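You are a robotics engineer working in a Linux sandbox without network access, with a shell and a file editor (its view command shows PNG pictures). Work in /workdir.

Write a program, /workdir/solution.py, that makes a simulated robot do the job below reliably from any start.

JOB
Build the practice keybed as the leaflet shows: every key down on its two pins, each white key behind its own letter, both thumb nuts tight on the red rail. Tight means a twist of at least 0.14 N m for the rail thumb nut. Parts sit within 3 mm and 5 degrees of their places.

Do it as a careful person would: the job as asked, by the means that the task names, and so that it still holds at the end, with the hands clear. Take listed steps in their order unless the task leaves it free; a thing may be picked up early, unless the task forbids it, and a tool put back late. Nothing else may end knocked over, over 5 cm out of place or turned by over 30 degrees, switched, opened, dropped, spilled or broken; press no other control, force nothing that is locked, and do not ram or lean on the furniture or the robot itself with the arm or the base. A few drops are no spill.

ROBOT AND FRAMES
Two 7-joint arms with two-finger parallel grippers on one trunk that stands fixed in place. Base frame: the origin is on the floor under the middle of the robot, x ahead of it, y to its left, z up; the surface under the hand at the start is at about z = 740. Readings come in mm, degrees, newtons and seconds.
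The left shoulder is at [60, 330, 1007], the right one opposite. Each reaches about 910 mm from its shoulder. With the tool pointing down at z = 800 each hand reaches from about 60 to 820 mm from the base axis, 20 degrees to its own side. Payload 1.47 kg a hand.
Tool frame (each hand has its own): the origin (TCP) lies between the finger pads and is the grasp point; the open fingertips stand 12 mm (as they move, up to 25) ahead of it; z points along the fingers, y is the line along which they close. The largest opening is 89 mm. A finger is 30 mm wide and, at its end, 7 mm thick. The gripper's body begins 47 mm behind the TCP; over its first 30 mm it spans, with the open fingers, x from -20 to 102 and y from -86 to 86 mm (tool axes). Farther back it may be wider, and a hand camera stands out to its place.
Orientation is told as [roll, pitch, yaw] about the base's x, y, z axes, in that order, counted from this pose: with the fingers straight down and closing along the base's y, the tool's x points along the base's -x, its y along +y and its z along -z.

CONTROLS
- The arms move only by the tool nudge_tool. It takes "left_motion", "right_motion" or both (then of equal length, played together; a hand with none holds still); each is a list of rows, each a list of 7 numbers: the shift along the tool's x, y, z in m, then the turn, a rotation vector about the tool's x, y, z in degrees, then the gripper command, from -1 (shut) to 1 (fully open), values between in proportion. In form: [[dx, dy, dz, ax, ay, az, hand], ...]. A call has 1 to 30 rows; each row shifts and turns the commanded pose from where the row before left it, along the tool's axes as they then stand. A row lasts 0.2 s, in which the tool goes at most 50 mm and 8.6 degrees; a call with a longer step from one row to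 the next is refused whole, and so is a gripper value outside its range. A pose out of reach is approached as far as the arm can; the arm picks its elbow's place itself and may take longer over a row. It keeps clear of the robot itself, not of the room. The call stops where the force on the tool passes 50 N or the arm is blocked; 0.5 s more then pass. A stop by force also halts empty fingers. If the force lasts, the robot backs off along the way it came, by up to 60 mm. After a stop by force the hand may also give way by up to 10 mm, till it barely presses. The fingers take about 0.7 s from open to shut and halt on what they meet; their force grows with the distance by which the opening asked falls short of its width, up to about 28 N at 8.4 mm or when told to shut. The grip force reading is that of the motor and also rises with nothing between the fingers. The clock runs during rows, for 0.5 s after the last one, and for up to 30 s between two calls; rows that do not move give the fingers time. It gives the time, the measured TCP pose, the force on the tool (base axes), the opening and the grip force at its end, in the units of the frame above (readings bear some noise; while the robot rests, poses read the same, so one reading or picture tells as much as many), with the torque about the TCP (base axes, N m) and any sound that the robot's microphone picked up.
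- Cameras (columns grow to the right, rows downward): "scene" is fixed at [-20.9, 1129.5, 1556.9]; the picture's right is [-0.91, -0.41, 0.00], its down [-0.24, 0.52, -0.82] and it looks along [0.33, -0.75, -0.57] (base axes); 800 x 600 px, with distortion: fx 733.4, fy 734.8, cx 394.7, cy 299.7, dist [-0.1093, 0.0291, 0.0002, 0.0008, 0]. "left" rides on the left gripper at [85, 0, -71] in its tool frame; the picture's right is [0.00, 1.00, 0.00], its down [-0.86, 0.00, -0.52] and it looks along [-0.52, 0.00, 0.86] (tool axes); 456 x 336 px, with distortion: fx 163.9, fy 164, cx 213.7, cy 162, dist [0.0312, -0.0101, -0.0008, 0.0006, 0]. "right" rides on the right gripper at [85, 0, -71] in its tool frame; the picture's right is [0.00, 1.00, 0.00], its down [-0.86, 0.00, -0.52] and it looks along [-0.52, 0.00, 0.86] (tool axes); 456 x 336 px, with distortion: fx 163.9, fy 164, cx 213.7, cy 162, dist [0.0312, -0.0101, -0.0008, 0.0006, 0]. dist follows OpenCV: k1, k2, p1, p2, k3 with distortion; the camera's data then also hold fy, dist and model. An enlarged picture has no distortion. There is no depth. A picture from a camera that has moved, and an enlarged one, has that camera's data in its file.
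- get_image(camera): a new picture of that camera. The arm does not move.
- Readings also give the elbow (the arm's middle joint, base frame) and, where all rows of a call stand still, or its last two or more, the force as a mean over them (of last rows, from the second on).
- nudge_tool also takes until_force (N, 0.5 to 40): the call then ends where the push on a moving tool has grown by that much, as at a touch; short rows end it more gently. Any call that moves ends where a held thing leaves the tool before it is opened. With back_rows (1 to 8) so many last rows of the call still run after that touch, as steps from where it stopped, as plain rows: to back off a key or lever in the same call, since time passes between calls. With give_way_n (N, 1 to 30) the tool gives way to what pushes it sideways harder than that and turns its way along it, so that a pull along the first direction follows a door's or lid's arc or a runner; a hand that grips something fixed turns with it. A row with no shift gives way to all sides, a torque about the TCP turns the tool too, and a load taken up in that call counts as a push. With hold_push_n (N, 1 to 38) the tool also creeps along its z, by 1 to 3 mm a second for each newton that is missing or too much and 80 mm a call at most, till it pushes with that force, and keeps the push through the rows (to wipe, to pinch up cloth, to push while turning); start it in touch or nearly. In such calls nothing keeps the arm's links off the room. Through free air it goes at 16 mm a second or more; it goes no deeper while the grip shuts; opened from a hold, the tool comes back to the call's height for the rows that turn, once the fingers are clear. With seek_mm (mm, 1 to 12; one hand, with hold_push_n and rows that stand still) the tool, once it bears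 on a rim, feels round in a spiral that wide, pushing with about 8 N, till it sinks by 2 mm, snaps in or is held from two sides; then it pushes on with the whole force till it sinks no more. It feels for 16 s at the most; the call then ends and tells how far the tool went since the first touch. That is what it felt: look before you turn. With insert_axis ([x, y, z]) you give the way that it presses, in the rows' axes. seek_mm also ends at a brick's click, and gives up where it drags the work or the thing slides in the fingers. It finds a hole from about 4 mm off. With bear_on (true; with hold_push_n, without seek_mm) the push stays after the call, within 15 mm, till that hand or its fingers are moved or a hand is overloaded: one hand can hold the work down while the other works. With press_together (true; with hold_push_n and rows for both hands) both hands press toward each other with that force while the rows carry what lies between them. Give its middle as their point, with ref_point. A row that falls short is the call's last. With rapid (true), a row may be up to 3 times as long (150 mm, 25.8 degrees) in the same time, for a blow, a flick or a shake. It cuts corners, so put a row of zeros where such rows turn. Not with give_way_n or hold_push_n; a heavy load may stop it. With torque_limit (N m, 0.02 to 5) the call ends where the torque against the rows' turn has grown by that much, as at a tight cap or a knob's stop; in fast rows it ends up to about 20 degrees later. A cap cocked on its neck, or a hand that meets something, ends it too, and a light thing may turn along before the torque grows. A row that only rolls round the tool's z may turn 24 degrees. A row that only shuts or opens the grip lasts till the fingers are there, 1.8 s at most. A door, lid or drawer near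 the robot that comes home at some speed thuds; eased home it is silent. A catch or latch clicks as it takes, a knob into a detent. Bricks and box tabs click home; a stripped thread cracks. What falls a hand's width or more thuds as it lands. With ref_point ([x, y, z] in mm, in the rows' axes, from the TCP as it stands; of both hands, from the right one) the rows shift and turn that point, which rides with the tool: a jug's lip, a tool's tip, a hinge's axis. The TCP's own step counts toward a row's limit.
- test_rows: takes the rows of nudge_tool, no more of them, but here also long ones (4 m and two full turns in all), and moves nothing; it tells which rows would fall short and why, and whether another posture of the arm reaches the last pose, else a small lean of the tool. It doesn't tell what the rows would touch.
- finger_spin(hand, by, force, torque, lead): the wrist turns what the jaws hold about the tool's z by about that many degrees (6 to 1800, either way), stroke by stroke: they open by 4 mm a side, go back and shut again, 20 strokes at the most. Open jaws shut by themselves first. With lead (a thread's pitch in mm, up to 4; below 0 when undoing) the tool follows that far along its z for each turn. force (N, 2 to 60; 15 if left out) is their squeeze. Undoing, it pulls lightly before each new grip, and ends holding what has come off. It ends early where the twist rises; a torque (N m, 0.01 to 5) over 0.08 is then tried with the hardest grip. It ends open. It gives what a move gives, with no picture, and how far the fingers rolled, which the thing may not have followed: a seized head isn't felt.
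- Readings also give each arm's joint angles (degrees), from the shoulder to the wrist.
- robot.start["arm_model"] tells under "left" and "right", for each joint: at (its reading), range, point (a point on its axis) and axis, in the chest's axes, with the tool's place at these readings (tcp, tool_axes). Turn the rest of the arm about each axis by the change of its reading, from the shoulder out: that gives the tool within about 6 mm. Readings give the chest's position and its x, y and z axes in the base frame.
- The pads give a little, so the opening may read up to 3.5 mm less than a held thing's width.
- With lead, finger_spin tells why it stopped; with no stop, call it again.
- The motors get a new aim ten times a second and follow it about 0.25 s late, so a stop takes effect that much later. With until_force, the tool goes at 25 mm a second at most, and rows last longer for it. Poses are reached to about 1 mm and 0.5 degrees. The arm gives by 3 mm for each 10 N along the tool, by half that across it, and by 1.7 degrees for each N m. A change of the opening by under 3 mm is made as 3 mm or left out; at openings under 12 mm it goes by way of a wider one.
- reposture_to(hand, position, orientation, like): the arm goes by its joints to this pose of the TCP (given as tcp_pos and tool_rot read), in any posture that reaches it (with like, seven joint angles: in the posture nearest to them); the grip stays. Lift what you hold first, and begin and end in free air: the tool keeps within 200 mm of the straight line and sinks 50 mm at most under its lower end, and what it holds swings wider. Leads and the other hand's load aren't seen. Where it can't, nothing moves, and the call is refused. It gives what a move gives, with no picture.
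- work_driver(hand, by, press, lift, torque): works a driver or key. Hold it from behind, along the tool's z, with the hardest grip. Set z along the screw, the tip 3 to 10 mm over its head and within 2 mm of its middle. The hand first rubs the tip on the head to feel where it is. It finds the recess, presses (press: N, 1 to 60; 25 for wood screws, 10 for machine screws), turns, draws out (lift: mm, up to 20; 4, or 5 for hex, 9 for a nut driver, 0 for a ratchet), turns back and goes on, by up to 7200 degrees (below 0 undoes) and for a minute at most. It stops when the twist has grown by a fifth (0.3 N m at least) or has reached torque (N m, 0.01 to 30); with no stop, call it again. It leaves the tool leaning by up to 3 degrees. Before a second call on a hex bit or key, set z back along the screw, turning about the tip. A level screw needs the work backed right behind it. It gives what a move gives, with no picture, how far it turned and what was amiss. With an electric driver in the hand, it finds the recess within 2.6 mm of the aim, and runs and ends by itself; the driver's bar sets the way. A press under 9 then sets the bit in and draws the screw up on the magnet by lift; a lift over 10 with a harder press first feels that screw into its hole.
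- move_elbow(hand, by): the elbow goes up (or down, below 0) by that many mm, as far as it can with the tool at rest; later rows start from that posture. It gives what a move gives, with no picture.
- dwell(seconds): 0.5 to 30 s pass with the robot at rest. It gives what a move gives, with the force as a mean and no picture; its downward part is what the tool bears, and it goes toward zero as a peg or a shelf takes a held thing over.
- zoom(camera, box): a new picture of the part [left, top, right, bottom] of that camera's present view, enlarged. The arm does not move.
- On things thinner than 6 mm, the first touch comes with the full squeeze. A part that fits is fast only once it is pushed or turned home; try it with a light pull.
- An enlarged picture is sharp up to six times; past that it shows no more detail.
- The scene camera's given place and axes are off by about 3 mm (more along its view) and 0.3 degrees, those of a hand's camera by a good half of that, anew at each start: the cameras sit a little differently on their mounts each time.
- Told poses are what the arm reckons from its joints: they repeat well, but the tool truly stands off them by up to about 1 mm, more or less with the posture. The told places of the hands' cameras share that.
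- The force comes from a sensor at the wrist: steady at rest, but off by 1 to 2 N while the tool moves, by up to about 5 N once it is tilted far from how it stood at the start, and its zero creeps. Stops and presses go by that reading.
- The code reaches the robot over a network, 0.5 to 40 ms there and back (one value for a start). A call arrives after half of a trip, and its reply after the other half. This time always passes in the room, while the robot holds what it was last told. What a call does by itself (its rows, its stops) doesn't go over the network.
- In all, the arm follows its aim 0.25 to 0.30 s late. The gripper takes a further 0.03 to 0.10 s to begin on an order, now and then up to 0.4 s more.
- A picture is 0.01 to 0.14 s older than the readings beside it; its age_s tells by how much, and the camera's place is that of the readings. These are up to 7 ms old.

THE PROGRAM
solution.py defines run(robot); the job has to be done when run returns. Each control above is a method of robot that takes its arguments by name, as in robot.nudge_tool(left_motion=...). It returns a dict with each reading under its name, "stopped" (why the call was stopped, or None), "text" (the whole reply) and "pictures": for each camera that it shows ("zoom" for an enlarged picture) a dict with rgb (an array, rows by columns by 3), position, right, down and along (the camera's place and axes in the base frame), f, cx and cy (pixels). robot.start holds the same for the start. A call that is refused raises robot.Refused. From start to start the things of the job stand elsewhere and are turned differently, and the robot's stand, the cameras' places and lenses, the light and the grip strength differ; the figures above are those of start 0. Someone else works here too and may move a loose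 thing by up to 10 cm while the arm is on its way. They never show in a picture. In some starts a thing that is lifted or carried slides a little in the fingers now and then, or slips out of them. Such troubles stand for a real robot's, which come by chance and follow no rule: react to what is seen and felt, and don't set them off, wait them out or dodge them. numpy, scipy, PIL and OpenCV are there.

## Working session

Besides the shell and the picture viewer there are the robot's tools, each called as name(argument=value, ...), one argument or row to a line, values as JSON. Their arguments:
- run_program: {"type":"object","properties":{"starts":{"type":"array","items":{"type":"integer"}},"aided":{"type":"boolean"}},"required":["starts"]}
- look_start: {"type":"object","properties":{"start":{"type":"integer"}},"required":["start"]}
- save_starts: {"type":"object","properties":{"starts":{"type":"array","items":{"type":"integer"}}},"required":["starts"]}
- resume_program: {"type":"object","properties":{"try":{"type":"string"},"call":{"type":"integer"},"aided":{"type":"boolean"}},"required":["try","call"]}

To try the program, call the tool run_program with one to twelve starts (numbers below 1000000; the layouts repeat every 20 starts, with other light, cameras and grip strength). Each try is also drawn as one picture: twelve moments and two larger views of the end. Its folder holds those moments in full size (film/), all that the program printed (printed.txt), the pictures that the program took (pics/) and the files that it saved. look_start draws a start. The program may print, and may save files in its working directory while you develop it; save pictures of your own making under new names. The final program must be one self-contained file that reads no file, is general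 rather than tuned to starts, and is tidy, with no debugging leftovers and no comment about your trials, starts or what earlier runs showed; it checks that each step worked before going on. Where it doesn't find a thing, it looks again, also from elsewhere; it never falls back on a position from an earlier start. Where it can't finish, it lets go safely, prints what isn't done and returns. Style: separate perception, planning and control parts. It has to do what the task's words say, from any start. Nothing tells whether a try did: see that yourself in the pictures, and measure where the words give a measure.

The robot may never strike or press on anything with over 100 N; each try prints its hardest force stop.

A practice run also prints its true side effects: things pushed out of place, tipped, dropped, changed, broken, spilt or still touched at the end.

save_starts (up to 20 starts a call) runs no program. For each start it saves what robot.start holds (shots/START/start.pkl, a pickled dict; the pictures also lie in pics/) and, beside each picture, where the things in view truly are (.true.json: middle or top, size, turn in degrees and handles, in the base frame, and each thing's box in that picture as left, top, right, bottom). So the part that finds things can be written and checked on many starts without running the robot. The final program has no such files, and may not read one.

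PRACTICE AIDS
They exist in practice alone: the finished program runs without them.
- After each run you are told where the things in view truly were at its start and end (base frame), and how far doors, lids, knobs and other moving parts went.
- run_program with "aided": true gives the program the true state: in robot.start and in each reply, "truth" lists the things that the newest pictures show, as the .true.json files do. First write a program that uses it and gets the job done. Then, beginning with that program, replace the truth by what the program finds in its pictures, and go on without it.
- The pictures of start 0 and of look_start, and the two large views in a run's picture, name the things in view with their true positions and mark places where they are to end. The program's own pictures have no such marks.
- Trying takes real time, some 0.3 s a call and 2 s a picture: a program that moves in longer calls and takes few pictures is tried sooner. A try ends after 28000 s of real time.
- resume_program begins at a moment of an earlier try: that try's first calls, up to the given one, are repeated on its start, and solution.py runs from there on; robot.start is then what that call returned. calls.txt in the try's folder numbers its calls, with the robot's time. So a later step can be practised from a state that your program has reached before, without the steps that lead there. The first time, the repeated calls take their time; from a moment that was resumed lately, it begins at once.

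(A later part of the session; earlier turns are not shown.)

```bash
cd /workdir && cat src/40_planning* src/50_control*
```

```text
# ======================================================================================
# Planning
# ======================================================================================

SIDES = {"left": 1, "right": -1}
SHOULDER_X, SHOULDER_Y, REACH = 60.0, 330.0, 705.0
LOOK_GAP, HOVER_GAP, TRAVEL_GAP, LEAFLET_GAP = 34.0, 5.0, 9.0, 10.0


def wrap(degrees):
    return (degrees + 180) % 360 - 180


def from_shoulder(side, place):
    """The distance and the bearing of a pose from that arm's shoulder."""
    x, y = place[0, 3] - SHOULDER_X, place[1, 3] - SIDES[side] * SHOULDER_Y
    return np.hypot(x, y), np.degrees(np.arctan2(y, x))


def wound_yaw(side, place, winding=120.0):
    """The hand's yaw counted through full turns; a wrist winds outward from -45 to 315 degrees."""
    middle = from_shoulder(side, place)[1] + SIDES[side] * winding
    return middle + wrap(heading(place) - middle)


def strain(side, place):
    """A cost for poses near the end of the arm's reach or of the wrist's turn."""
    reach, bearing = from_shoulder(side, place)
    winding = SIDES[side] * (wound_yaw(side, place) - bearing)
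    if reach > REACH or winding < -50:
        return np.inf
    return max(0, reach - 620) / 15 + max(0, -25 - winding) / 3


def effort(side, first, second):
    """About the seconds that a hand needs from one pose to another."""
    return distance(first, second) / 230 + abs(wound_yaw(side, second) - wound_yaw(side, first)) / 40


def parking(side):
    return pose(300, 450 * SIDES[side], 1080, yaw=25 * SIDES[side])


def stations(scene):
    """Hand poses from which the bench can be searched: first the three that cover the mat."""
    x, y = (460, 130) if scene.frame is None else scene.frame[:2, 3]
    offsets = [(-60, 0, 240), (-50, 280, 330), (-50, -280, 330), (-110, 300, 230), (-110, -300, 230),
               (40, 400, 300), (40, -400, 300), (-60, 560, 330), (-60, -560, 330), (-160, 0, 330)]
    return [pose(x + dx, y + dy, scene.level + dz) for dx, dy, dz in offsets]


def station_over(place, level, height):
    return pose(place[0, 3] + (160 - height) / 2, place[1, 3], level + height)


def aimed(side, station):
    """The station, drawn within the arm's easy reach and turned within its wrist's range."""
    reach, bearing = from_shoulder(side, station)
    shoulder = np.array([SHOULDER_X, SIDES[side] * SHOULDER_Y])
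    x, y = shoulder + (station[:2, 3] - shoulder) * np.clip(reach, 260, 620) / reach
    return pose(x, y, station[2, 3], yaw=SIDES[side] * max(0, SIDES[side] * bearing - 28))


def legs(start, end, turn):
    """Waypoints from start to end that turn about the vertical by that much, a quarter at a time."""
    count = int(abs(turn) // 90) + 1
    path = []
    for share in np.arange(1, count) / count:
        path.append(pose(yaw=share * turn) @ start)
        path[-1][:3, 3] = (1 - share) * start[:3, 3] + share * end[:3, 3]
    return path + [end]


def subdivide(start, end, stride, turn):
    """Poses from start to end, both included, at most that far apart."""
    twist = twist_between(start, end)
    count = int(max(np.linalg.norm(twist[:3]) / stride, np.linalg.norm(twist[3:]) / turn)) + 1
    return [start @ twist_pose(twist * i / count) for i in range(count + 1)]


@dataclass(eq=False)
class Load:
    """A part in a hand."""
    kind: Kind
    place: np.ndarray    # the part's pose in the hand's axes
    width: float

    @property
    def solid(self):
        return self.kind.shape.solid.placed(self.place)


@dataclass(eq=False)
class Pick:
    """Which hand takes which part, and how."""
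    side: str
    item: Item
    hold: Hold
    seat: np.ndarray = None   # in the frame's axes, if the part goes straight there
    onward: Hold = None       # the other hand's grip, if the part is handed over to be turned up
    opening: float = 0.0

    @property
    def grip(self):
        return self.item.place @ self.hold.place

    @property
    def load(self):
        return Load(self.item.kind, inverse(self.hold.place), self.hold.width)


class Planner:
    """Chooses hands, grips and ways that keep clear of what the scene holds."""

    def __init__(self, scene):
        self.scene = scene

    def raised(self, place, body):
        """The pose, lifted until the body is above everything on the mat."""
        standing = self.scene.standing()
        top = standing.points()[:, 2].max() if len(standing.poses) else self.scene.level + STUD_TOP
        lowest = carry(place, body.points())[:, 2].min()
        return shifted(place, z=max(0, top + TRAVEL_GAP - lowest))

    def route(self, side, start, goal, body, yaw=None):
        """Waypoints up, across and down that pass the leaflet, or None."""
        turn = wound_yaw(side, goal) - (wound_yaw(side, start) if yaw is None else yaw)
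        up, over = self.raised(start, body), self.raised(goal, body)
        front = np.inf if self.scene.frame is None else self.scene.frame[0, 3] - 40
        up_front, over_front = (shifted(p, x=min(0, front - p[0, 3])) for p in (up, over))
        up_high, over_high = (at_height(p, max(p[2, 3], self.scene.level + 345)) for p in (up, over))
        points = body.points(step=25)
        for before, after in (([up], [over]), ([up, up_front], [over]), ([up], [over_front, over]),
                              ([up, up_front], [over_front, over]), ([up_high], [over_high, over])):
            path = before + legs(before[-1], after[0], turn) + after[1:]
            gaps = [self.scene.leaflet.gap(carry(place, points))
                    for a, b in pairwise(path) for place in subdivide(a, b, 25, 12)]
            if min(gaps) >= min(LEAFLET_GAP, gaps[0] - 1):
                return path + [goal]
        return None

    def clearance(self, place, opening, without=None):
        """The room round the hand at this pose."""
        hand, standing = hand_solid(opening).placed(place), self.scene.standing(without)
        return min(hand.gap(standing.points(step=7)), self.scene.leaflet.gap(hand.points(step=25)) - 5)

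    def set_opening(self, pick):
        """Opens the fingers as widely as there is room for; False if there is none."""
        for play in (18, 12, 7):
            pick.opening = pick.hold.width + play
            if self.clearance(pick.grip, pick.opening, pick.item) > 0.5:
                return True
        return False

    def hover(self, step, seat):
        """The part's pose just above its pins."""
        return self.scene.frame @ pose(z=step.lead + HOVER_GAP) @ seat

    def descent(self, step, load, hand):
        """How far the hand may go down: till its load is seated, or its fingers have no more room."""
        above = inverse(self.scene.frame) @ hand
        tips = carry(above, gripper_solid(load.width).points())[:, 2].min()
        return min(self.scene.height(step, hand @ load.place) + 1, tips - step.floor)

    def direct_picks(self, step, places):
        """The picks that lead straight to the step's seat, the best first."""
        kind, ranked = step.kind, []
        upright = [item for item in self.scene.next_items(kind) if item.roll == 0]
        for side, item, turn, seat in product(SIDES, upright, kind.alike(pose()), kind.alike(step.seat)):
            hold = kind.hold()
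            pick = Pick(side, item, Hold(turn @ hold.place, hold.width), seat @ inverse(turn))
            target = self.scene.frame @ seat @ hold.place
            if abs(heading(seat)) < 100:
                cost = (effort(side, places[side], pick.grip) + 2 * effort(side, pick.grip, target)
                        + strain(side, pick.grip) + strain(side, target) + abs(heading(seat)) / 15
                        + 20 * max(0, 0.8 - item.trust))
                ranked.append((cost, pick))
        return best_first(ranked)

    def relay_picks(self, kind):
        """The picks by which a part can be laid down elsewhere or turned up, the best first."""
        ranked = []
        for side, item, yaw, x in product(SIDES, self.scene.next_items(kind), (0, 180),
                                          (kind.grip_x, GIVER_X, 18, -30, 55, -50)):
            if abs(x) < kind.length / 2 - 8:
                pick = Pick(side, item, kind.hold(item.roll, x, yaw))
                if item.roll and x >= GIVER_X:
                    pick.onward = handover(side, pick.load)
                cost = (effort(side, parking(side), pick.grip) + strain(side, pick.grip) + yaw / 60
                        + abs(x) / 10 + 20 * (1 - item.trust) - 40 * (pick.onward is not None))
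                ranked.append((cost, pick))
        return best_first(ranked)

    def set_downs(self, side, load, step):
        """Poses on free spots of the mat for a held part, the best for its step first."""
        kind, ranked = load.kind, []
        rest = kind.resting(Item(kind, load.place, 0).roll)
        standing = self.scene.standing()
        for spot, turn in product(self.scene.spots, kind.alike(pose())):
            place = at_height(levelled(spot.place), self.scene.level) @ turn @ rest
            if spot.kind.length < kind.length - 5 or standing.gap(carry(place, kind.points)) < 15:
                continue
            lying = levelled(spot.place)
            onward = min(strain(other, grip) + strain(other, self.scene.frame @ step.seat)
                         + effort(other, grip, self.scene.frame @ step.seat)
                         for other in SIDES for grip in kind.alike(lying))
            hand = place @ inverse(load.place)
            ranked.append((strain(side, hand) + effort(side, parking(side), hand) / 2
                           + min(onward, 60), place))
        return best_first(ranked)


def best_first(ranked):
    return [choice for cost, choice in sorted(ranked, key=lambda pair: pair[0]) if cost < np.inf]


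GIVER_X, TAKER_X = 36.0, -12.0


def handover(side, load):
    """The other hand's grip that turns a held part a quarter toward upright, or None."""
    kind = load.kind
    roll = Item(kind, inverse(pose(yaw=heading(load.place))) @ load.place, 0).roll
    for turned in (roll + 90, roll - 90):
        hold = kind.hold(turned % 360, TAKER_X, heading(load.place))
        leans = (load.place @ hold.place)[1, 2]
        if leans * SIDES[side] < -0.5 and (roll == 180 or turned % kind.period == 0):
            return hold
    return None


# ======================================================================================
# Control
# ======================================================================================

class Mishap(Exception):
    """Something did not go as planned; the step may be tried again."""


class Hand:
    """One arm with its gripper and its camera. Paths are lists of poses in the base frame."""

    TO_TOOL = np.array([-0.001, 0.001, -0.001, -1, 1, -1])
    POSTURE = [70, -35, -40, 122, -22, 84, -139]

    def __init__(self, robot, side):
        self.robot, self.side, self.camera = robot, side, Camera(robot, side)
        self.asked, self.load = FULL_OPENING, None
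        self._note(robot.start)

    def _note(self, reply):
        self.place = pose(*reply[f"{self.side}_tcp_pos"], *reply[f"{self.side}_tool_rot"][::-1])
        self.opening = reply[f"{self.side}_gripper_width"]
        self.joints = reply[f"{self.side}_joint angles"]

    @property
    def yaw(self):
        return wound_yaw(self.side, self.place, self.joints[6] + 160)

    @property
    def body(self):
        """The solid of the hand and its load, in the hand's axes."""
        return hand_solid(self.opening) + (self.load.solid if self.load else Solid())

    @property
    def burden(self):
        """The solid of its load, in the base frame."""
        return self.load.solid.placed(self.place) if self.load else Solid()

    def view(self, window, zoom):
        return self.camera.view(window, zoom, gripper_solid(self.opening).placed(self.place))

    def _rows(self, path, stride, turn, pause):
        twists = []
        for start, end in pairwise([self.place, *path]):
            if distance(start, end) > 0.02 or angle(start, end) > 0.02:
                twists += [twist_between(a, b) for a, b in pairwise(subdivide(start, end, stride, turn))]
                twists += [np.zeros(6)] * pause
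        grip = 2 * self.asked / FULL_OPENING - 1
        return [[*map(float, twist * self.TO_TOOL), grip] for twist in twists + [np.zeros(6)]]

    def can_follow(self, path):
        rows = self._rows(path, 1000, 100, pause=0)[:30]
        return "fall short" not in self.robot.test_rows(**{f"{self.side}_motion": rows})["text"]

    def _play(self, rows, **options):
        """Plays the rows; gives why they were stopped, or None."""
        stopped = None
        while rows and not stopped:
            reply = self.robot.nudge_tool(**{f"{self.side}_motion": rows[:30]}, **options)
            self._note(reply)
            rows, stopped = rows[30:], reply["stopped"]
            if self.load and self.opening < self.load.width - 5:
                self.load = None
                raise Mishap("the part slipped out of the fingers")
        return stopped

    def move(self, *path, stride=46.0, pause=1):
        stopped = self._play(self._rows(path, stride, 8.0, pause))
        if stopped or distance(self.place, path[-1]) > 5:
            raise Mishap(f"the {self.side} hand did not get there: {stopped or 'it fell short'}")

    def settle(self, goal):
        """Repeats small corrections, against the play of the joints, till the load is plumb over the goal."""
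        corners = self.load.solid.points()
        for tolerance in np.linspace(0.4, 0.8, 10):
            aside = (carry(goal, corners) - carry(self.place, corners))[:, :2]
            if np.linalg.norm(aside, axis=1).max() < tolerance:
                return
            self.move(self.place @ twist_pose(0.6 * twist_between(self.place, goal)), pause=0)

    def probe(self, goal, force=5.0, stride=2.5):
        """Goes gently toward the goal until it touches; gives the distance that is left."""
        touched = self._play(self._rows([goal], stride, 1.0, pause=0), until_force=force)
        return distance(self.place, goal) if touched else 0.0

    def lift(self, by):
        """Goes straight up, slowly at first."""
        self.move(*(shifted(self.place, z=z) for z in (3, 8, 16, by)), pause=0)

    def set_fingers(self, opening):
        self.asked = float(np.clip(opening, 0, FULL_OPENING))
        self._play(self._rows([], 1, 1, pause=0))

    def grasp(self, load):
        self.set_fingers(0)
        if abs(self.opening - load.width) > 4:
            self.set_fingers(max(self.opening, load.width) + 8)
            raise Mishap(f"the fingers did not close on the {load.kind.name}")
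        self.load = load

    def release(self, play=5.0):
        width, self.load = self.load.width, None
        self.set_fingers(width + play)

    def take_working_posture(self):
        """Brings an arm that starts with its elbow the other way round into the usual posture."""
        if self.joints[0] < 0 or self.joints[6] > 0:
            home = parking(self.side)
            self._note(self.robot.reposture_to(
                hand=self.side, position=home[:3, 3].tolist(),
                orientation=[0, 0, float(heading(home))], like=self.POSTURE))

    def spin(self, by, **options):
        """Turns a nut along its thread; gives how far, and whether the twist reached its limit."""
        self.load = None
        reply = self.robot.finger_spin(hand=self.side, by=by, lead=np.sign(by) * THREAD_PITCH, **options)
        self._note(reply)
        self.asked = self.opening
        return reply["fingers rolled"], "torque asked for" in (reply["stopped"] or "")
```

```bash
cd /workdir && cat src/60_job* dev/debug.py
```

```text
# ======================================================================================
# The job
# ======================================================================================

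WIDE_VIEW = (-0.8, -1.0, 0.8, 0.3), 1.8
CLOSE_VIEW = (-0.7, -0.95, 0.7, 0.55), 2.0
SEATED, ON_ITS_PINS, NEAR_SEAT = 2.5, 8.3, 14.0
NUT_TORQUE = 0.22


class Builder:
    """Carries out the leaflet's steps in their order, and checks each."""

    ATTEMPTS = 8

    def __init__(self, robot):
        self.robot = robot
        self.hands = {side: Hand(robot, side) for side in SIDES}
        self.active = self.hands["left"]
        self.scene = Scene()
        self.planner = Planner(self.scene)
        self.failed_grips = []

    # ---- Getting about ----

    def other(self, hand):
        return next(other for other in self.hands.values() if other is not hand)

    def route(self, hand, goal):
        return self.planner.route(hand.side, hand.place, goal, hand.body, hand.yaw)

    def park(self, hand):
        if distance(hand.place, parking(hand.side)) > 20:
            self.follow(hand, self.route(hand, parking(hand.side)))

    def follow(self, hand, path):
        if path is None:
            raise Mishap("there is no way past the leaflet")
        hand.move(*path)

    def travel(self, hand, goal):
        self.park(self.other(hand))
        self.active = hand
        self.follow(hand, self.route(hand, goal))

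    def nearest_hand(self, place):
        return self.hands[min(SIDES, key=lambda side: from_shoulder(side, place)[0])]

    # ---- Looking ----

    def look_from(self, station):
        hand = self.nearest_hand(station)
        self.travel(hand, aimed(hand.side, station))
        return hand.view(*WIDE_VIEW)

    def prepare(self):
        for hand in self.hands.values():
            hand.take_working_posture()
            hand.set_fingers(FULL_OPENING)
            for _ in range(3):
                if hand.camera.calibrate(hand.place):
                    break
                hand.move(shifted(hand.place, x=-25, z=15))

    def search_frame(self):
        for station in stations(self.scene):
            view = self.look_from(at_height(station, self.scene.level + 330))
            if self.scene.find_frame(view, self.active.burden):
                return
        raise Mishap("the frame is not to be seen")

    def survey(self):
        self.search_frame()
        views = []
        for station in stations(self.scene)[:3]:
            views.append(self.look_from(station))
            if len(views) == 1:
                self.scene.find_frame(views[0])
            self.scene.find_parts(views[-1], KINDS)
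        self.scene.find_leaflet(views)
        self.scene.note_spots()

    def look_over(self, station, kind):
        """Brings what is known of the loose parts up to date, and looks for a fallen one of that kind."""
        scene, view = self.scene, self.look_from(station)
        scene.review(view)
        scene.find_parts(view, scene.missing())
        for stray in scene.strays(view, kind)[:2] if kind in scene.missing() else ():
            if kind in scene.missing():
                scene.admit(scene.strays(self.look_from(station_over(stray.place, scene.level, 140)), kind))

    def search(self, kind):
        """Looks from one station after another while a part of that kind is missing."""
        for station in stations(self.scene):
            if kind not in self.scene.missing():
                break
            self.look_over(station, kind)
        if not self.scene.items(kind):
            raise Mishap(f"the {kind.name} is not to be seen")

    # ---- Taking and laying down ----

    def feasible(self, pick, step):
        """Whether there is room for the pick and the arm reaches all of its way."""
        if not self.planner.set_opening(pick):
            return False
        hand, body = self.hands[pick.side], hand_solid(pick.opening)
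        path, onward = self.route(hand, pick.grip), []
        if pick.seat is not None:
            target = self.scene.frame @ pick.seat @ pick.hold.place
            onward = self.planner.route(pick.side, pick.grip, target, body + pick.load.solid)
        if path is None or onward is None:
            return False
        self.park(self.other(hand))
        return hand.can_follow(path + [pick.grip @ pose(yaw=turn) for turn in (-3, 3)] + onward)

    def choose_pick(self, step):
        places = {side: hand.place for side, hand in self.hands.items()}
        picks = self.planner.direct_picks(step, places)[:8] + self.planner.relay_picks(step.kind)[:24]
        picks.sort(key=lambda pick: sum(distance(pick.grip, grip) < 8 for grip in self.failed_grips))
        for pick in picks:
            if self.feasible(pick, step):
                return pick
        self.scene.loose = [item for item in self.scene.loose if item.kind is not step.kind]
        raise Mishap(f"no hand gets at the {step.kind.name}")

    def take(self, pick):
        hand, item = self.hands[pick.side], pick.item
        hand.asked = pick.opening
        self.travel(hand, shifted(pick.grip, z=LOOK_GAP + item.kind.depth))
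        expected = item.place
        if not self.scene.refresh(hand.view(*CLOSE_VIEW), item):
            raise Mishap(f"the {item.kind.name} is no longer where it was")
        if displacement(item.kind, expected, item.place) > 20:
            raise Mishap(f"the {item.kind.name} has shifted")
        self.scene.loose.remove(item)
        try:
            self.close_in(hand, pick)
            hand.lift(20)
        except Mishap:
            self.failed_grips.append(pick.grip)
            raise

    def close_in(self, hand, pick):
        hand.move(pick.grip @ pose(z=pick.item.kind.depth + 12))
        if hand.probe(pick.grip, stride=4) > 2.5:
            raise Mishap(f"the fingers met something at the {pick.item.kind.name}")
        hand.grasp(pick.load)

    def set_down(self, hand, step):
        """Lays the held part on a free spot of the mat."""
        load = hand.load
        self.park(self.other(hand))
        for place in self.planner.set_downs(hand.side, load, step)[:8]:
            goal = place @ inverse(load.place)
            path = self.route(hand, shifted(goal, z=30))
            if path and hand.can_follow(path + [goal]):
                hand.move(*path)
                if hand.probe(shifted(goal, z=-4)) < 12:
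                    self.scene.loose.append(Item(load.kind, place, 1.0))
                    hand.release(play=12)
                    hand.lift(20)
                    return
        raise Mishap(f"there is no free spot for the {load.kind.name}")

    def hand_over(self, giver, hold):
        """Passes a part that lay on its side to the other hand, which holds it a quarter turned."""
        taker, load = self.other(giver), giver.load
        self.travel(giver, pose(370, 0, self.scene.level + 150, roll=-45 * SIDES[giver.side]))
        pick = Pick(taker.side, Item(load.kind, giver.place @ load.place, 1.0), hold)
        taker.asked = hold.width + 24
        ready = pick.grip @ pose(z=LOOK_GAP + load.kind.depth)
        taker.move(ready @ pose(z=70), ready)
        cover = hand_solid(giver.opening).placed(giver.place)
        seen = fit([taker.view(*CLOSE_VIEW)], load.kind.shape, pick.item.place, (3, 3, 3, 1, 2, 2), cover)
        if seen.quality > LIKELY:
            pick.item.place = seen.place
        self.close_in(taker, pick)
        giver.release(play=20)
        giver.move(giver.place @ pose(z=70), stride=20)
        return taker

    # ---- Fitting ----

    def line_up(self, hand, step, seat):
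        """Brings the held part just above its pins, by views that show both."""
        load = hand.load
        for _ in range(6):
            view = hand.view(*CLOSE_VIEW)
            held = find_held(view, load.kind, hand.place, hand.place @ load.place)
            if held.quality < POSSIBLE:
                raise Mishap(f"the {load.kind.name} does not sit well in the fingers")
            load.place = inverse(hand.place) @ held.place
            if not self.scene.find_frame(view, hand.burden):
                self.search_frame()
                raise Mishap("the frame is no longer where it was")
            hover = self.planner.hover(step, seat)
            goal, miss = hover @ inverse(load.place), displacement(load.kind, held.place, hover)
            if miss < 2.5:
                return hand.settle(goal)
            hand.move(*([at_height(goal, hand.place[2, 3])] if miss > 20 else []), goal)

    def lower(self, hand, step, seat):
        """Lowers the held part over its pins, and lets go of it there."""
        goal = self.planner.hover(step, seat) @ inverse(hand.load.place)
        self.travel(hand, self.planner.raised(goal, hand.body))
        for offset in (0, 0, -1.2, 1.2):
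            self.line_up(hand, step, pose(x=offset) @ seat)
            hover = hand.place
            left = hand.probe(shifted(hover, z=-self.planner.descent(step, hand.load, hover)))
            if left < 2 or self.scene.height(step, hand.place @ hand.load.place) < ON_ITS_PINS:
                return
            hand.move(hover, stride=7)
        raise Mishap(f"the {step.name} does not go over its pins")

    def look_at_seat(self, hand, step):
        """The part on the step's seat as the hand sees it, or None if there is none."""
        view = hand.view(*CLOSE_VIEW)
        self.scene.find_frame(view, step.kind.shape.solid.placed(self.scene.seat(step)))
        seen = self.scene.find_seated(view, step)
        return seen if seen.trust > LIKELY else None

    def press(self, hand, item):
        """Presses gently on the middle of a part with the shut fingers."""
        start = hand.place
        top = levelled(item.place @ pose(z=item.kind.points[:, 2].max())) @ pose(z=FINGERTIP)
        top = top @ pose(yaw=heading(start) - heading(top))
        hand.asked = 0.0
        hand.move(at_height(top, start[2, 3]), shifted(top, z=8))
        hand.probe(shifted(top, z=-15))
        hand.move(at_height(top, start[2, 3]), start)

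    def is_seated(self, hand, step):
        """Whether the part is down on its seat; if it is only near it, it counts as loose."""
        seen = self.look_at_seat(hand, step)
        if seen and step.kind is not NUT and SEATED < self.scene.miss(step, seen) < NEAR_SEAT:
            self.press(hand, seen)
            seen = self.look_at_seat(hand, step)
        if seen and self.scene.miss(step, seen) > SEATED:
            self.scene.loose.append(seen)
        return seen is not None and self.scene.miss(step, seen) <= SEATED

    def withdraw(self, hand, step):
        hand.lift(15 + LOOK_GAP)
        if not self.is_seated(hand, step):
            raise Mishap(f"the {step.name} is not down on its seat")

    def fit_part(self, hand, step, seat):
        self.lower(hand, step, seat)
        hand.release()
        self.withdraw(hand, step)

    def screw_on(self, hand, step, seat):
        """Sets the nut on its stud and spins it down until it is tight."""
        self.lower(hand, step, seat)
        load, start, turns = hand.load, hand.place, 0.0
        for _ in range(5):
            rolled, tight = hand.spin(1200, torque=NUT_TORQUE)
            turns += rolled / 360
            if tight:
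                break
            hand.move(at_height(hand.place, max(hand.place[2, 3], start[2, 3] - THREAD_LENGTH + 2)))
        if tight and turns * THREAD_PITCH < THREAD_LENGTH / 2:
            hand.spin(-360 * (turns + 1))
            hand.grasp(load)
            raise Mishap(f"the {step.name} binds on its thread")
        self.withdraw(hand, step)
        if not tight:
            raise Mishap(f"the {step.name} does not tighten")

    def advance(self, step):
        """Takes a part of the step's kind, and fits it or lays it where it can be fitted from."""
        self.search(step.kind)
        pick = self.choose_pick(step)
        hand = self.hands[pick.side]
        self.take(pick)
        if pick.seat is None:
            self.set_down(self.hand_over(hand, pick.onward) if pick.onward else hand, step)
        else:
            (self.screw_on if step.kind is NUT else self.fit_part)(hand, step, pick.seat)
            self.scene.built.append(step)

    # ---- Putting things right ----

    def recover(self, step):
        """Empties the hands after a mishap, and looks where it happened."""
        place = self.active.place
        for hand in self.hands.values():
            if hand.load:
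                self.set_down(hand, step)
        self.look_over(station_over(place, self.scene.level, 230), step.kind)
        for item in self.scene.items(step.kind):
            if step.kind is not NUT and self.scene.miss(step, item) < NEAR_SEAT:
                self.scene.loose.remove(item)
                return self.revisit(step)

    def revisit(self, step):
        """Counts the step as done if its part has come to lie on its seat after all."""
        above = self.scene.seat(step) @ step.kind.hold().place @ pose(z=15 + LOOK_GAP)
        hand = self.hands[min(SIDES, key=lambda side: strain(side, above))]
        self.travel(hand, above)
        if self.is_seated(hand, step):
            self.scene.built.append(step)

    def carry_out(self, step):
        troubled = False
        for _ in range(self.ATTEMPTS):
            try:
                if troubled:
                    self.recover(step)
                troubled = False
                if step not in self.scene.built:
                    self.advance(step)
            except Mishap as mishap:
                print(f"{step.name}: {mishap}")
                troubled = True
            if step in self.scene.built:
                return
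        raise Mishap(f"the {step.name} could not be fitted")

    def build(self):
        self.prepare()
        self.survey()
        for step in STEPS[len(self.scene.built):]:
            self.carry_out(step)

    def let_go(self, hand):
        """Lays the held part on the mat or, failing that, on whatever is under it."""
        try:
            self.set_down(hand, STEPS[len(self.scene.built)])
        except Mishap:
            if hand.load:
                hand.probe(at_height(hand.place, self.scene.level))
                hand.release()

    def finish(self):
        """Leaves both hands empty and clear of the work."""
        for hand in sorted(self.hands.values(), key=lambda hand: hand is not self.active):
            try:
                if hand.load:
                    self.let_go(hand)
                self.park(hand)
            except (Mishap, self.robot.Refused) as trouble:
                print(f"The {hand.side} hand is not parked: {trouble}")


def run(robot):
    builder = Builder(robot)
    try:
        builder.build()
    except (Mishap, robot.Refused) as trouble:
        print(f"Stopped: {trouble}")
    builder.finish()
    undone = [step.name for step in STEPS if step not in builder.scene.built]
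    print("Not done: " + ", ".join(undone) if undone else "The keybed is built.")


# ---------------- development only ----------------
import time as _time, pickle as _pickle, os as _os, traceback as _tb
np.set_printoptions(suppress=True, linewidth=170, precision=2)
_LOG = open('log.txt', 'w'); _S = {'t': 0, 'n': 0, 'truth': None}
def _log(*a): print('%6.1f' % _S['t'], *a, file=_LOG, flush=True)
def _p(m): return '(%.1f %.1f %.1f | %.1f %.1f %.1f)' % (*m[:3, 3], *Rotation.from_matrix(m[:3, :3]).as_euler('xyz', degrees=True))
def _wrap(owner, name, after=None, before=None):
    old = owner[name] if isinstance(owner, dict) else getattr(owner, name)
    def new(*a, **k):
        if before: before(*a, **k)
        r = old(*a, **k)
        if after: after(r, *a, **k)
        return r
    owner.__setitem__(name, new) if isinstance(owner, dict) else setattr(owner, name, new)
class _Spy:
    def __init__(s, r): s._r = r; s.start = r.start; s.Refused = r.Refused; s.calls = 0
    def __getattr__(s, n):
        f = getattr(s._r, n)
        def g(**k):
            t = _time.time(); r = f(**k); s.calls += 1; c = _S.setdefault('T', {}).setdefault(n, [0, 0]); c[0] += 1; c[1] += round(_time.time() - t, 2)
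            if 'time' in r: _S['t'] = r['time']
            if r.get('truth'): _S['truth'] = r['truth']
            extra = [l for l in r['text'].split('\n') if not l.startswith(('left_', 'right_', 'time', 'chest', 'truth', 'left joints', 'right joints'))]
            if n != 'zoom' and extra and extra != ['every row is in reach'] and 'changed by as much' not in extra[0]: _log('  #%d' % s.calls, n, str(extra)[:420])
            _S['calls'] = s.calls; _S['last'] = r
            return r
        return g
def _saveview(v, cam, *a):
    _S['n'] += 1; v.n = _S['n']; _os.makedirs('v', exist_ok=True)
    cv2.imwrite('v/%03d.png' % v.n, np.dstack([v.rgb[..., ::-1], v.valid * 255]).round().astype(np.uint8))
    _pickle.dump(dict(eye=v.eye, axes=v.axes, focal=v.focal, centre=v.centre, own=(v.own_hand.poses, v.own_hand.halves), cast=cam.cast), open('v/%03d.pkl' % v.n, 'wb'))
_wrap(Camera, 'view', _saveview)
_wrap(Camera, 'calibrate', lambda r, c, h: _log('calib', c.side, r, c.offset))
_wrap(Scene, 'find_frame', lambda r, s, v, *a: _log(' v%d frame' % v.n, r, _p(s.frame) if r else '', 'q%.2f s%.2f' % _S['fit']))
_wrap(Scene, 'find_leaflet', lambda r, s, v: _log('leaflet', _p(inverse(s.frame) @ s.leaflet.poses[0]), 'q%.2f s%.2f' % _S['fit']))
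_wrap(Scene, 'strays', lambda r, s, v, k: _log(' v%d strays' % v.n, '; '.join('%.2f %s' % (i.trust, _p(i.place)) for i in r)))
def _fp(r, s, v, kinds, anyhow=False):
    if kinds: _log(' v%d parts' % v.n, anyhow, '; '.join('%s %.2f %s' % (i.kind.name, i.trust, _p(i.place)) for i in s.loose if i.kind in kinds and (len(kinds) < 5 or i.trust < .8)), 'missing', [k.name for k in s.missing()])
_wrap(Scene, 'find_parts', _fp)
_wrap(Scene, 'refresh', lambda r, s, v, i: _log(' v%d item' % v.n, r, '%.2f' % i.trust, _p(i.place), 'from', _S['was']), lambda s, v, i: _S.update(was=_p(i.place)))
_wrap(Scene, 'find_seated', lambda r, s, v, st: _log(' v%d seated' % v.n, '%.2f' % r.trust, _p(inverse(s.frame @ st.seat) @ r.place), 'd%.1f' % displacement(st.kind, r.place, s.frame @ st.seat)))
_wrap(globals(), 'fit', lambda r, *a, **k: _S.update(fit=(r.quality, r.shown)))
_wrap(globals(), 'find_held', lambda r, v, k, h, e: _log(' v%d held' % v.n, '%.2f' % r.quality, _p(r.place), 'diff', _p(inverse(e) @ r.place)))
_wrap(Hand, 'probe', lambda r, h, g, *a, **k: _log(' probe left %.1f' % r, _p(h.place), _S['last'][h.side + '_contact_force'], '#%d' % _S['calls']))
_wrap(Hand, 'grasp', lambda r, h, l: _log(' grasp %.1f of %.1f' % (h.opening, l.width), _S['last'][h.side + '_contact_force'], '#%d' % _S['calls']))
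_wrap(Builder, 'advance', None, lambda b, st: _log('== %s  (call %d, real %.0f)' % (st.name, _S['calls'], _time.time() - _S['t0'])))
_wrap(Builder, 'choose_pick', lambda r, b, st: _log(' pick', r.side, 'direct' if r.seat is not None else 'HANDOVER' if r.onward else 'RELAY', _p(r.grip), 'open %.0f' % r.opening))
_wrap(Mishap, '__init__', lambda r, m, *a: _log('MISHAP', *a, '#%d' % _S.get('calls', 0)))
_run = run
def run(robot):
    _S['t0'] = _time.time(); spy = _Spy(robot)
    if DONE:
        _wrap(Builder, 'prepare', lambda r, b: b.scene.built.extend(STEPS[:DONE]))
    if STOP < len(STEPS): del STEPS[STOP:]
    _run(spy)
    _log('end, real %.0f' % (_time.time() - _S['t0']), {k: (n, round(t)) for k, (n, t) in _S['T'].items()})
_wrap(Hand, 'settle', lambda r, h, g: _log(' settled in %d' % (_S['calls'] - _S['c0']), twist_between(g, h.place)), lambda h, g: _S.update(c0=_S['calls']))
```

```bash
cd /workdir && for s in 7 14 11; do echo "#### $s"; grep -n "MISHAP" runs/017_start$s/log.txt; done; echo; awk '/== left cheek/{f=1} f' runs/017_start7/log.txt | cut -c1-330 | head -90
```

```text
#### 7
191: 382.7 MISHAP the right hand did not get there: it fell short #320
197: 402.5 MISHAP the cheek block is no longer where it was #336
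205: 422.0 MISHAP the right hand did not get there: it fell short #351
#### 14
45: 115.7 MISHAP the E key is no longer where it was #89
#### 11
108: 246.4 MISHAP the part slipped out of the fingers #204

 364.8 == left cheek block  (call 310, real 670)
 369.5  pick right direct (561.2 -308.5 798.5 | 0.0 0.0 -0.3) open 44
 372.7  v61 item True 0.95 (560.6 -307.9 751.7 | -0.0 -0.0 0.1) from (561.2 -308.5 751.5 | 0.0 0.0 -0.3)
 376.1  probe left 0.0 (560.4 -308.1 798.3 | -0.1 0.1 0.1) [-0.6, 0.0, 0.3] #317
 377.1  grasp 25.9 of 25.6 [-0.3, 0.2, 0.6] #318
 382.7   #320 nudge_tool ['right hand out of reach, approached as far as the arm can: row 13 (row 13: joint 1 at its end (1 is at the shoulder); short by 34.0 mm and 0.0 degrees)']
 382.7 MISHAP the right hand did not get there: it fell short #320
 382.7   #321 test_rows ['right hand would fall short: row 1, 2, 3, 4 (row 1: joint 1 at its end (1 is at the shoulder); short by 148.0 mm and 0.0 degrees; another posture of the arm reaches the last pose)']
 390.6  probe left 4.5 (361.4 -149.8 798.7 | -0.1 0.0 -3.2) [-0.8, -0.1, 1.0] #324
 399.2 == left cheek block  (call 332, real 716)
 399.2  pick left direct (361.3 -149.1 798.2 | 0.0 0.0 -3.2) open 44
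 402.5  v63 item False 0.10 (361.6 -149.9 751.2 | 0.0 -0.0 -6.1) from (361.3 -149.1 751.2 | 0.0 0.0 -3.2)
 402.5 MISHAP the cheek block is no longer where it was #336
 409.6  v64 parts False cheek block 0.97 (445.4 -161.1 751.2 | -0.0 0.0 171.2); cheek block 0.94 (585.7 421.4 747.7 | -1.0 1.6 44.2) missing []
 409.6 == left cheek block  (call 342, real 732)
 409.6  pick right direct (445.4 -161.1 798.2 | 0.0 -0.0 -8.8) open 44
 413.1  v65 item True 0.94 (444.2 -160.9 751.5 | -0.0 0.1 171.3) from (445.4 -161.1 751.2 | -0.0 0.0 171.2)
 416.7  probe left 0.0 (443.7 -160.6 798.8 | 0.3 0.0 -8.6) [-0.7, 0.1, 0.4] #348
 417.7  grasp 25.9 of 25.6 [-0.8, -0.1, 0.5] #349
 422.0   #351 nudge_tool ['right hand out of reach, approached as far as the arm can: row 10 (row 10: joint 1 at its end (1 is at the shoulder); short by 32.0 mm and 1.0 degrees)']
 422.0 MISHAP the right hand did not get there: it fell short #351
 422.0   #352 test_rows ['right hand would fall short: row 2, 3, 4, 5 (row 2: joint 1 at its end (1 is at the shoulder); short by 146.0 mm and 1.0 degrees; another posture of the arm reaches the last pose)']
 429.1  probe left 4.6 (361.9 -148.4 798.7 | -0.1 0.0 -3.1) [-0.9, 0.1, 0.7] #355
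 437.7 == left cheek block  (call 363, real 774)
 437.7  pick left direct (361.3 -149.1 798.2 | 0.0 0.0 -3.2) open 44
 441.0  v67 item True 0.95 (364.2 -148.7 750.9 | -0.0 -0.1 176.6) from (361.3 -149.1 751.2 | 0.0 0.0 176.8)
 444.7  probe left 0.0 (364.8 -148.4 796.7 | 0.0 -0.1 -3.5) [0.0, -0.2, -0.3] #369
 445.6  grasp 25.9 of 25.6 [0.1, -0.3, 0.0] #370
 450.2  v68 held 0.88 (473.1 134.9 829.6 | -0.1 -0.1 180.0) diff (0.9 0.3 -2.7 | -0.0 0.3 -0.1)
 450.2  v68 frame True (463.6 25.6 752.3 | 0.1 0.0 -0.1) q0.88 s0.59
 456.0  settled in 5 [-0.14 -0.29  0.21  0.2  -0.12 -0.22]
 461.6  probe left 0.0 (475.4 133.8 820.0 | 0.3 0.2 -0.2) [-0.2, -0.1, -0.4] #380
 464.4  v69 frame True (463.8 25.5 752.1 | -0.0 0.1 -0.2) q0.90 s0.55
 464.4  v69 seated 0.98 (-0.2 -0.2 -0.3 | 0.0 0.1 -0.1) d0.5
 464.4 == right cheek block  (call 384, real 821)
 464.4  pick left direct (586.0 422.9 794.7 | -1.0 1.6 44.2) open 44
 468.3  v70 item True 1.00 (583.2 421.9 751.0 | -1.3 2.6 44.2) from (585.7 421.4 747.7 | -1.0 1.6 44.2)
 471.8  probe left 0.0 (584.2 425.5 797.4 | -1.4 2.5 44.2) [-0.3, -0.4, -0.1] #390
 473.0  grasp 25.9 of 25.6 [0.2, -0.2, 0.0] #391
 478.6  v71 held 0.85 (472.8 -83.9 834.2 | -0.1 0.0 -0.3) diff (-1.0 -0.1 -0.9 | 0.0 0.0 -0.1)
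 478.6  v71 frame True (464.5 25.1 751.8 | -0.3 0.2 -0.1) q0.85 s0.55
 480.5  v72 held 0.89 (475.0 -82.4 828.9 | -0.4 0.4 -0.4) diff (0.2 -0.3 -0.5 | 0.0 -0.0 -0.1)
 480.5  v72 frame True (464.6 24.9 751.5 | -0.3 0.2 -0.2) q0.86 s0.54
 486.0  settled in 5 [ 0.13  0.36  0.22 -0.08  0.18 -0.17]
 487.4  probe left 50.8 (476.1 -82.3 871.9 | -0.4 0.4 -0.2) [0.2, 0.1, -1.4] #404
 488.6  v73 held 0.89 (474.7 -82.5 830.6 | -0.3 0.3 -0.4) diff (-0.1 0.3 -0.1 | 0.0 -0.1 -0.0)
 488.6  v73 frame True (464.4 25.1 751.5 | -0.3 0.2 -0.2) q0.86 s0.55
 491.4  settled in 2 [-0.05 -0.19 -0.31  0.11 -0.13  0.1 ]
 496.7  probe left 0.0 (475.7 -82.9 821.3 | -0.2 0.2 0.1) [-0.1, -0.2, -0.5] #410
 499.3  v74 frame True (464.4 25.3 751.8 | -0.2 0.2 -0.2) q0.85 s0.52
 499.3  v74 seated 0.94 (-0.4 -0.3 0.0 | 0.0 0.0 0.1) d0.6
 499.3 == rail  (call 414, real 877)
 499.3  pick left direct (314.7 9.9 779.1 | -0.0 -0.0 89.9) open 38
 504.1  v75 item True 0.92 (313.7 25.3 751.3 | -0.0 0.0 89.9) from (314.8 24.9 751.6 | -0.0 -0.0 89.9)
 507.5  probe left 0.0 (313.4 10.2 779.3 | 0.2 0.0 89.7) [0.1, 0.2, 0.0] #420
 508.7  grasp 20.0 of 20.0 [0.3, -0.3, -0.1] #421
 512.9  v76 held 0.81 (534.0 25.8 833.8 | 0.2 0.3 89.5) diff (0.5 -0.1 -0.4 | -0.0 -0.0 -0.2)
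 512.9  v76 frame True (463.3 26.4 751.1 | -0.1 0.0 -0.3) q0.58 s0.87
 514.8  v77 held 0.82 (531.6 25.6 828.6 | 0.2 0.2 89.4) diff (0.0 -0.1 -0.2 | 0.0 -0.0 -0.0)
 514.8  v77 frame True (463.3 26.5 751.2 | 0.0 0.1 -0.4) q0.64 s0.86
 520.4  settled in 5 [ 0.09  0.06 -0.14  0.13 -0.04 -0.21]
 523.6  probe left 0.0 (531.9 10.6 830.2 | 0.2 0.0 89.8) [-0.3, 0.0, 0.0] #434
 526.1  v78 frame True (463.6 26.5 751.1 | -0.1 0.0 -0.2) q0.76 s0.92
 526.1  v78 seated 0.97 (-0.4 -0.1 0.0 | 0.0 -0.1 -0.3) d0.9
 530.2 end, real 928 {'nudge_tool': (246, 577), 'zoom': (168, 247), 'reposture_to': (1, 7), 'test_rows': (24, 20)}
```

```bash
cd /workdir && head -20 runs/017_start7/log.txt | cut -c1-400; grep "pick" runs/017_start7/log.txt; ls runs/017_start7; sed -n 315,324p runs/017_start7/calls.txt | cut -c1-400
```

```text
   0.8 calib left True [0.22 1.19 0.38]
   8.3 calib right True [ 0.36  0.81 -0.4 ]
  10.0  v3 frame True (463.7 25.0 751.6 | -0.0 0.1 -0.1) q0.77 s1.00
  13.5  v4 frame True (464.2 24.7 751.6 | -0.1 -0.1 -0.1) q0.83 s1.00
  13.5  v4 parts False  missing ['low C key', 'D key', 'B key', 'high C key', 'sharp', 'cheek block', 'thumb nut']
  22.7  v5 parts False thumb nut 0.56 (730.6 679.6 751.6 | 0.0 0.0 3.0) missing ['D key', 'high C key', 'sharp', 'cheek block', 'thumb nut']
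  34.1  v6 parts False  missing []
  34.1 leaflet (212.2 0.4 126.5 | 0.1 27.7 0.3) q0.88 s0.33
  34.1 == low C key  (call 26, real 88)
  43.7  pick left direct (357.2 260.1 781.5 | -0.0 0.0 -4.1) open 31
  46.5  v7 item True 0.99 (360.9 255.0 751.6 | 0.0 0.1 -4.1) from (360.9 255.1 751.5 | -0.0 0.0 -4.1)
  50.2  probe left 0.0 (358.0 259.3 781.9 | 0.2 0.1 -4.0) [0.1, 0.1, 0.4] #33
  51.4  grasp 12.8 of 12.9 [-0.1, 0.1, 0.2] #34
  55.6  v8 held 0.90 (473.0 106.2 834.3 | -0.1 -0.6 -0.5) diff (-0.8 0.1 0.1 | 0.0 -0.1 -0.2)
  55.6  v8 frame True (463.6 25.6 752.0 | -0.0 -0.1 -0.1) q0.99 s0.61
  57.6  v9 held 0.91 (473.8 108.2 804.8 | 0.1 -0.0 -0.0) diff (0.2 -0.0 -0.0 | 0.0 -0.1 0.0)
  57.6  v9 frame True (463.8 25.7 751.8 | -0.1 -0.1 -0.1) q1.00 s0.53
  59.0  settled in 1 [0.24 0.13 0.11 0.12 0.1  0.05]
  61.8  probe left 0.0 (470.8 113.1 811.5 | 0.0 0.2 0.2) [-0.1, -0.4, -0.6] #43
  64.8  v10 frame True (463.8 25.6 751.8 | -0.0 -0.1 -0.1) q0.99 s0.59
  43.7  pick left direct (357.2 260.1 781.5 | -0.0 0.0 -4.1) open 31
  68.3  pick right direct (357.3 -317.0 781.6 | -0.0 0.0 0.8) open 31
  94.1  pick right direct (357.0 -153.5 781.7 | -0.0 0.0 -3.2) open 31
 117.2  pick right direct (530.1 -200.9 787.6 | -0.0 0.0 3.8) open 30
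 143.9  pick left direct (356.8 200.9 781.6 | 0.0 0.0 -0.1) open 30
 167.9  pick left direct (529.7 253.3 781.6 | -0.0 0.0 -4.1) open 30
 191.4  pick left direct (357.1 362.1 781.4 | 0.0 0.0 0.9) open 30
 220.1  pick right direct (357.3 -260.9 787.6 | 0.0 -0.0 -1.2) open 40
 240.6  pick right direct (530.6 -149.5 791.3 | -0.0 0.0 1.1) open 24
 266.2  pick left direct (529.9 198.7 791.3 | 0.0 0.0 0.7) open 24
 288.9  pick left direct (530.0 310.9 791.2 | 0.0 0.0 -1.3) open 30
 317.8  pick left direct (357.6 -205.5 791.3 | -0.0 0.0 0.7) open 30
 342.4  pick left direct (357.2 311.0 791.3 | 0.0 0.0 1.8) open 30
 369.5  pick right direct (561.2 -308.5 798.5 | 0.0 0.0 -0.3) open 44
 399.2  pick left direct (361.3 -149.1 798.2 | 0.0 0.0 -3.2) open 44
 409.6  pick right direct (445.4 -161.1 798.2 | 0.0 -0.0 -8.8) open 44
 437.7  pick left direct (361.3 -149.1 798.2 | 0.0 0.0 -3.2) open 44
 464.4  pick left direct (586.0 422.9 794.7 | -1.0 1.6 44.2) open 44
 499.3  pick left direct (314.7 9.9 779.1 | -0.0 -0.0 89.9) open 38
calls.txt
film
film.png
log.txt
pics
printed.txt
solution.py
v
315 372.8 s zoom
316 374.2 s nudge_tool
317 376.1 s nudge_tool
318 377.1 s nudge_tool
319 378.7 s nudge_tool
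320 382.7 s nudge_tool
321 383.1 s test_rows
322 383.2 s test_rows
323 386.9 s nudge_tool
324 390.6 s nudge_tool
```

```bash
cd /workdir && sed -n 36,62p runs/017_start14/log.txt | cut -c1-330; echo; sed -n 98,135p runs/017_start11/log.txt | cut -c1-330
```

```text
  98.4  v14 held 0.90 (539.1 230.7 804.6 | -0.1 -0.2 2.6) diff (0.2 -0.0 -0.1 | -0.0 -0.0 -0.0)
  98.4  v14 frame True (531.8 171.6 751.7 | -0.2 -0.0 2.7) q0.99 s0.77
 101.8  settled in 3 [-0.03  0.01 -0.04  0.08 -0.23 -0.04]
 104.6  probe left 0.0 (535.5 230.7 811.2 | -0.1 -0.1 2.8) [-0.3, -0.3, 0.3] #80
 107.4  v15 frame True (531.7 171.5 752.0 | -0.3 -0.1 2.7) q0.99 s0.80
 107.4  v15 seated 0.98 (0.0 -0.2 -0.0 | 0.0 0.1 -0.0) d0.2
 107.4 == E key  (call 84, real 174)
 107.4  pick left direct (422.6 -7.1 781.4 | -0.0 -0.0 -159.8) open 31
 115.7  v16 item False 0.11 (422.7 -16.5 752.1 | -0.0 -0.0 -161.8) from (420.5 -12.9 751.4 | -0.0 -0.0 -159.8)
 115.7 MISHAP the E key is no longer where it was #89
 125.5  v17 item True 0.95 (442.3 -119.3 751.5 | -0.0 0.1 1.6) from (442.2 -119.1 751.5 | -0.0 0.0 1.6)
 125.5  v17 item True 0.69 (439.7 -63.3 751.9 | -0.0 0.0 2.4) from (439.9 -63.5 751.5 | 0.0 0.0 3.2)
 125.5  v17 parts False E key 0.89 (475.2 -11.1 751.9 | -0.0 -0.1 -159.9) missing []
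 125.5 == E key  (call 95, real 198)
 130.8  pick left direct (477.4 -5.3 781.9 | -0.0 -0.1 -159.9) open 31
 136.9  v18 item True 0.97 (474.8 -10.8 752.0 | 0.0 0.1 -159.9) from (475.2 -11.1 751.9 | -0.0 -0.1 -159.9)
 140.5  probe left 0.0 (477.1 -4.8 781.7 | 0.1 -0.1 -159.9) [-0.2, -0.3, 0.5] #102
 141.7  grasp 12.8 of 12.9 [-0.1, -0.3, 0.7] #103
 151.2  v19 held 0.86 (540.9 207.5 835.4 | 0.0 0.1 2.8) diff (0.9 -0.0 -0.1 | 0.0 0.1 -0.1)
 151.2  v19 frame True (531.7 171.5 751.7 | -0.3 0.1 2.6) q0.99 s0.93
 153.5  v20 held 0.88 (540.5 207.2 804.0 | -0.7 0.1 2.3) diff (0.1 0.1 0.1 | -0.0 0.1 -0.0)
 153.5  v20 frame True (531.9 171.7 751.8 | -0.3 0.0 2.6) q0.97 s0.89
 161.6  settled in 8 [-0.26  0.16  0.16 -0.06 -0.39 -0.22]
 164.4  probe left 0.0 (536.2 202.7 811.4 | -0.3 -0.5 2.5) [0.2, -0.3, 0.2] #120
 166.9  v21 frame True (531.7 171.5 751.8 | -0.3 -0.0 2.6) q0.99 s0.92
 166.9  v21 seated 0.99 (0.3 -0.1 -0.0 | -0.0 0.0 0.1) d0.3
 166.9 == F key  (call 124, real 253)

 228.6  probe left 0.0 (520.7 61.5 812.3 | 0.5 0.2 0.2) [0.4, -0.2, -0.3] #189
 231.2  v34 frame True (513.6 125.0 751.6 | 0.0 0.1 -0.0) q0.92 s0.69
 231.2  v34 seated 0.98 (0.7 0.1 -0.0 | -0.0 -0.0 0.1) d0.8
 231.2 == high C key  (call 193, real 395)
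 231.2   #194 test_rows ['left hand would fall short: row 1, 2, 3, 4, 5, 6 (row 1: joint 1 at its end (1 is at the shoulder); short by 47.0 mm and 0.0 degrees; another posture of the arm reaches the last pose)']
 235.6  pick right direct (407.4 -159.0 787.2 | 0.0 -0.0 -1.0) open 40
 238.8  v35 item True 0.99 (410.9 -159.9 751.6 | 0.0 0.1 -1.0) from (411.4 -159.1 751.2 | 0.0 -0.0 -1.0)
 242.2  probe left 0.0 (407.2 -159.6 787.4 | 0.1 -0.2 -0.6) [0.2, 0.0, -0.4] #201
 243.3  grasp 22.4 of 22.3 [0.2, -0.2, 0.3] #202
 246.4   #204 nudge_tool ['stopped in row 5 (right hand): the held thing left the tool; the commanded pose is now the measured one']
 246.4 MISHAP the part slipped out of the fingers #204
 248.0  v36 item True 0.99 (411.1 -103.4 751.6 | -0.0 0.0 0.0) from (411.7 -103.5 751.3 | -0.0 0.0 0.8)
 248.0  v36 parts False high C key 0.99 (408.5 -166.4 751.4 | -0.0 0.0 -3.2) missing []
 248.0 == high C key  (call 209, real 422)
 248.0  pick right direct (404.5 -166.2 787.4 | -0.0 0.0 -3.2) open 40
 251.3  v37 item True 0.99 (408.4 -166.9 751.8 | -0.0 0.1 -3.2) from (408.5 -166.4 751.4 | -0.0 0.0 -3.2)
 254.6  probe left 0.0 (403.9 -166.4 787.8 | -0.2 0.1 -3.0) [0.1, -0.3, -0.1] #215
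 255.8  grasp 22.4 of 22.3 [0.4, -0.1, 0.4] #216
 260.2  v38 held 0.93 (523.2 44.2 832.4 | 0.1 0.3 -0.2) diff (-0.4 0.2 -0.1 | -0.0 0.0 -0.2)
 260.2  v38 frame True (512.8 126.5 752.2 | 0.3 0.1 0.0) q0.91 s0.64
 262.5  v39 held 0.91 (523.3 43.3 805.2 | 0.1 0.4 0.3) diff (0.1 -0.2 -0.2 | -0.0 0.1 -0.0)
 262.5  v39 frame True (513.0 126.3 751.9 | 0.4 0.0 0.0) q0.86 s0.57
 267.1  settled in 4 [ 0.13  0.09 -0.01  0.08  0.16  0.27]
 271.1  probe left 1.4 (520.4 43.9 818.7 | 0.5 0.1 0.5) [0.6, -0.2, 0.5] #228
 274.5  v40 frame True (513.0 126.5 751.9 | 0.0 0.1 0.0) q0.92 s0.65
 274.5  v40 seated 0.97 (0.2 -0.0 -0.4 | 0.0 0.1 0.2) d0.6
 274.5 == C sharp  (call 232, real 470)
 279.0  pick left direct (579.9 298.4 791.0 | 0.0 0.0 0.4) open 19
 282.3  v41 item True 0.98 (583.8 298.7 751.7 | -0.0 0.0 1.0) from (583.9 298.5 751.3 | 0.0 0.0 0.4)
 286.0  probe left 0.0 (579.7 298.2 791.3 | -0.2 -0.1 0.8) [0.5, 0.0, 0.2] #239
 286.9  grasp 12.4 of 12.2 [0.6, 0.3, 0.1] #240
 290.8  v42 held 0.77 (546.9 198.7 833.7 | 0.3 0.4 -0.0) diff (-0.1 -0.2 0.1 | -0.0 0.0 -0.0)
 290.8  v42 frame True (513.4 125.0 751.7 | -0.1 -0.0 -0.0) q0.90 s0.67
 293.3  v43 held 0.78 (547.4 198.3 804.6 | -0.1 -0.0 -0.4) diff (-0.2 0.0 0.1 | 0.0 0.0 -0.0)
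 293.3  v43 frame True (513.3 125.0 751.6 | -0.1 -0.1 -0.0) q0.88 s0.57
 300.1  settled in 6 [-0.13  0.42 -0.17 -0.11  0.02  0.08]
 302.9  probe left 0.0 (543.7 198.0 820.4 | -0.2 -0.1 0.1) [0.6, 0.1, -0.1] #254
 305.4  v44 frame True (513.3 125.2 751.7 | -0.1 -0.1 -0.0) q0.90 s0.67
```

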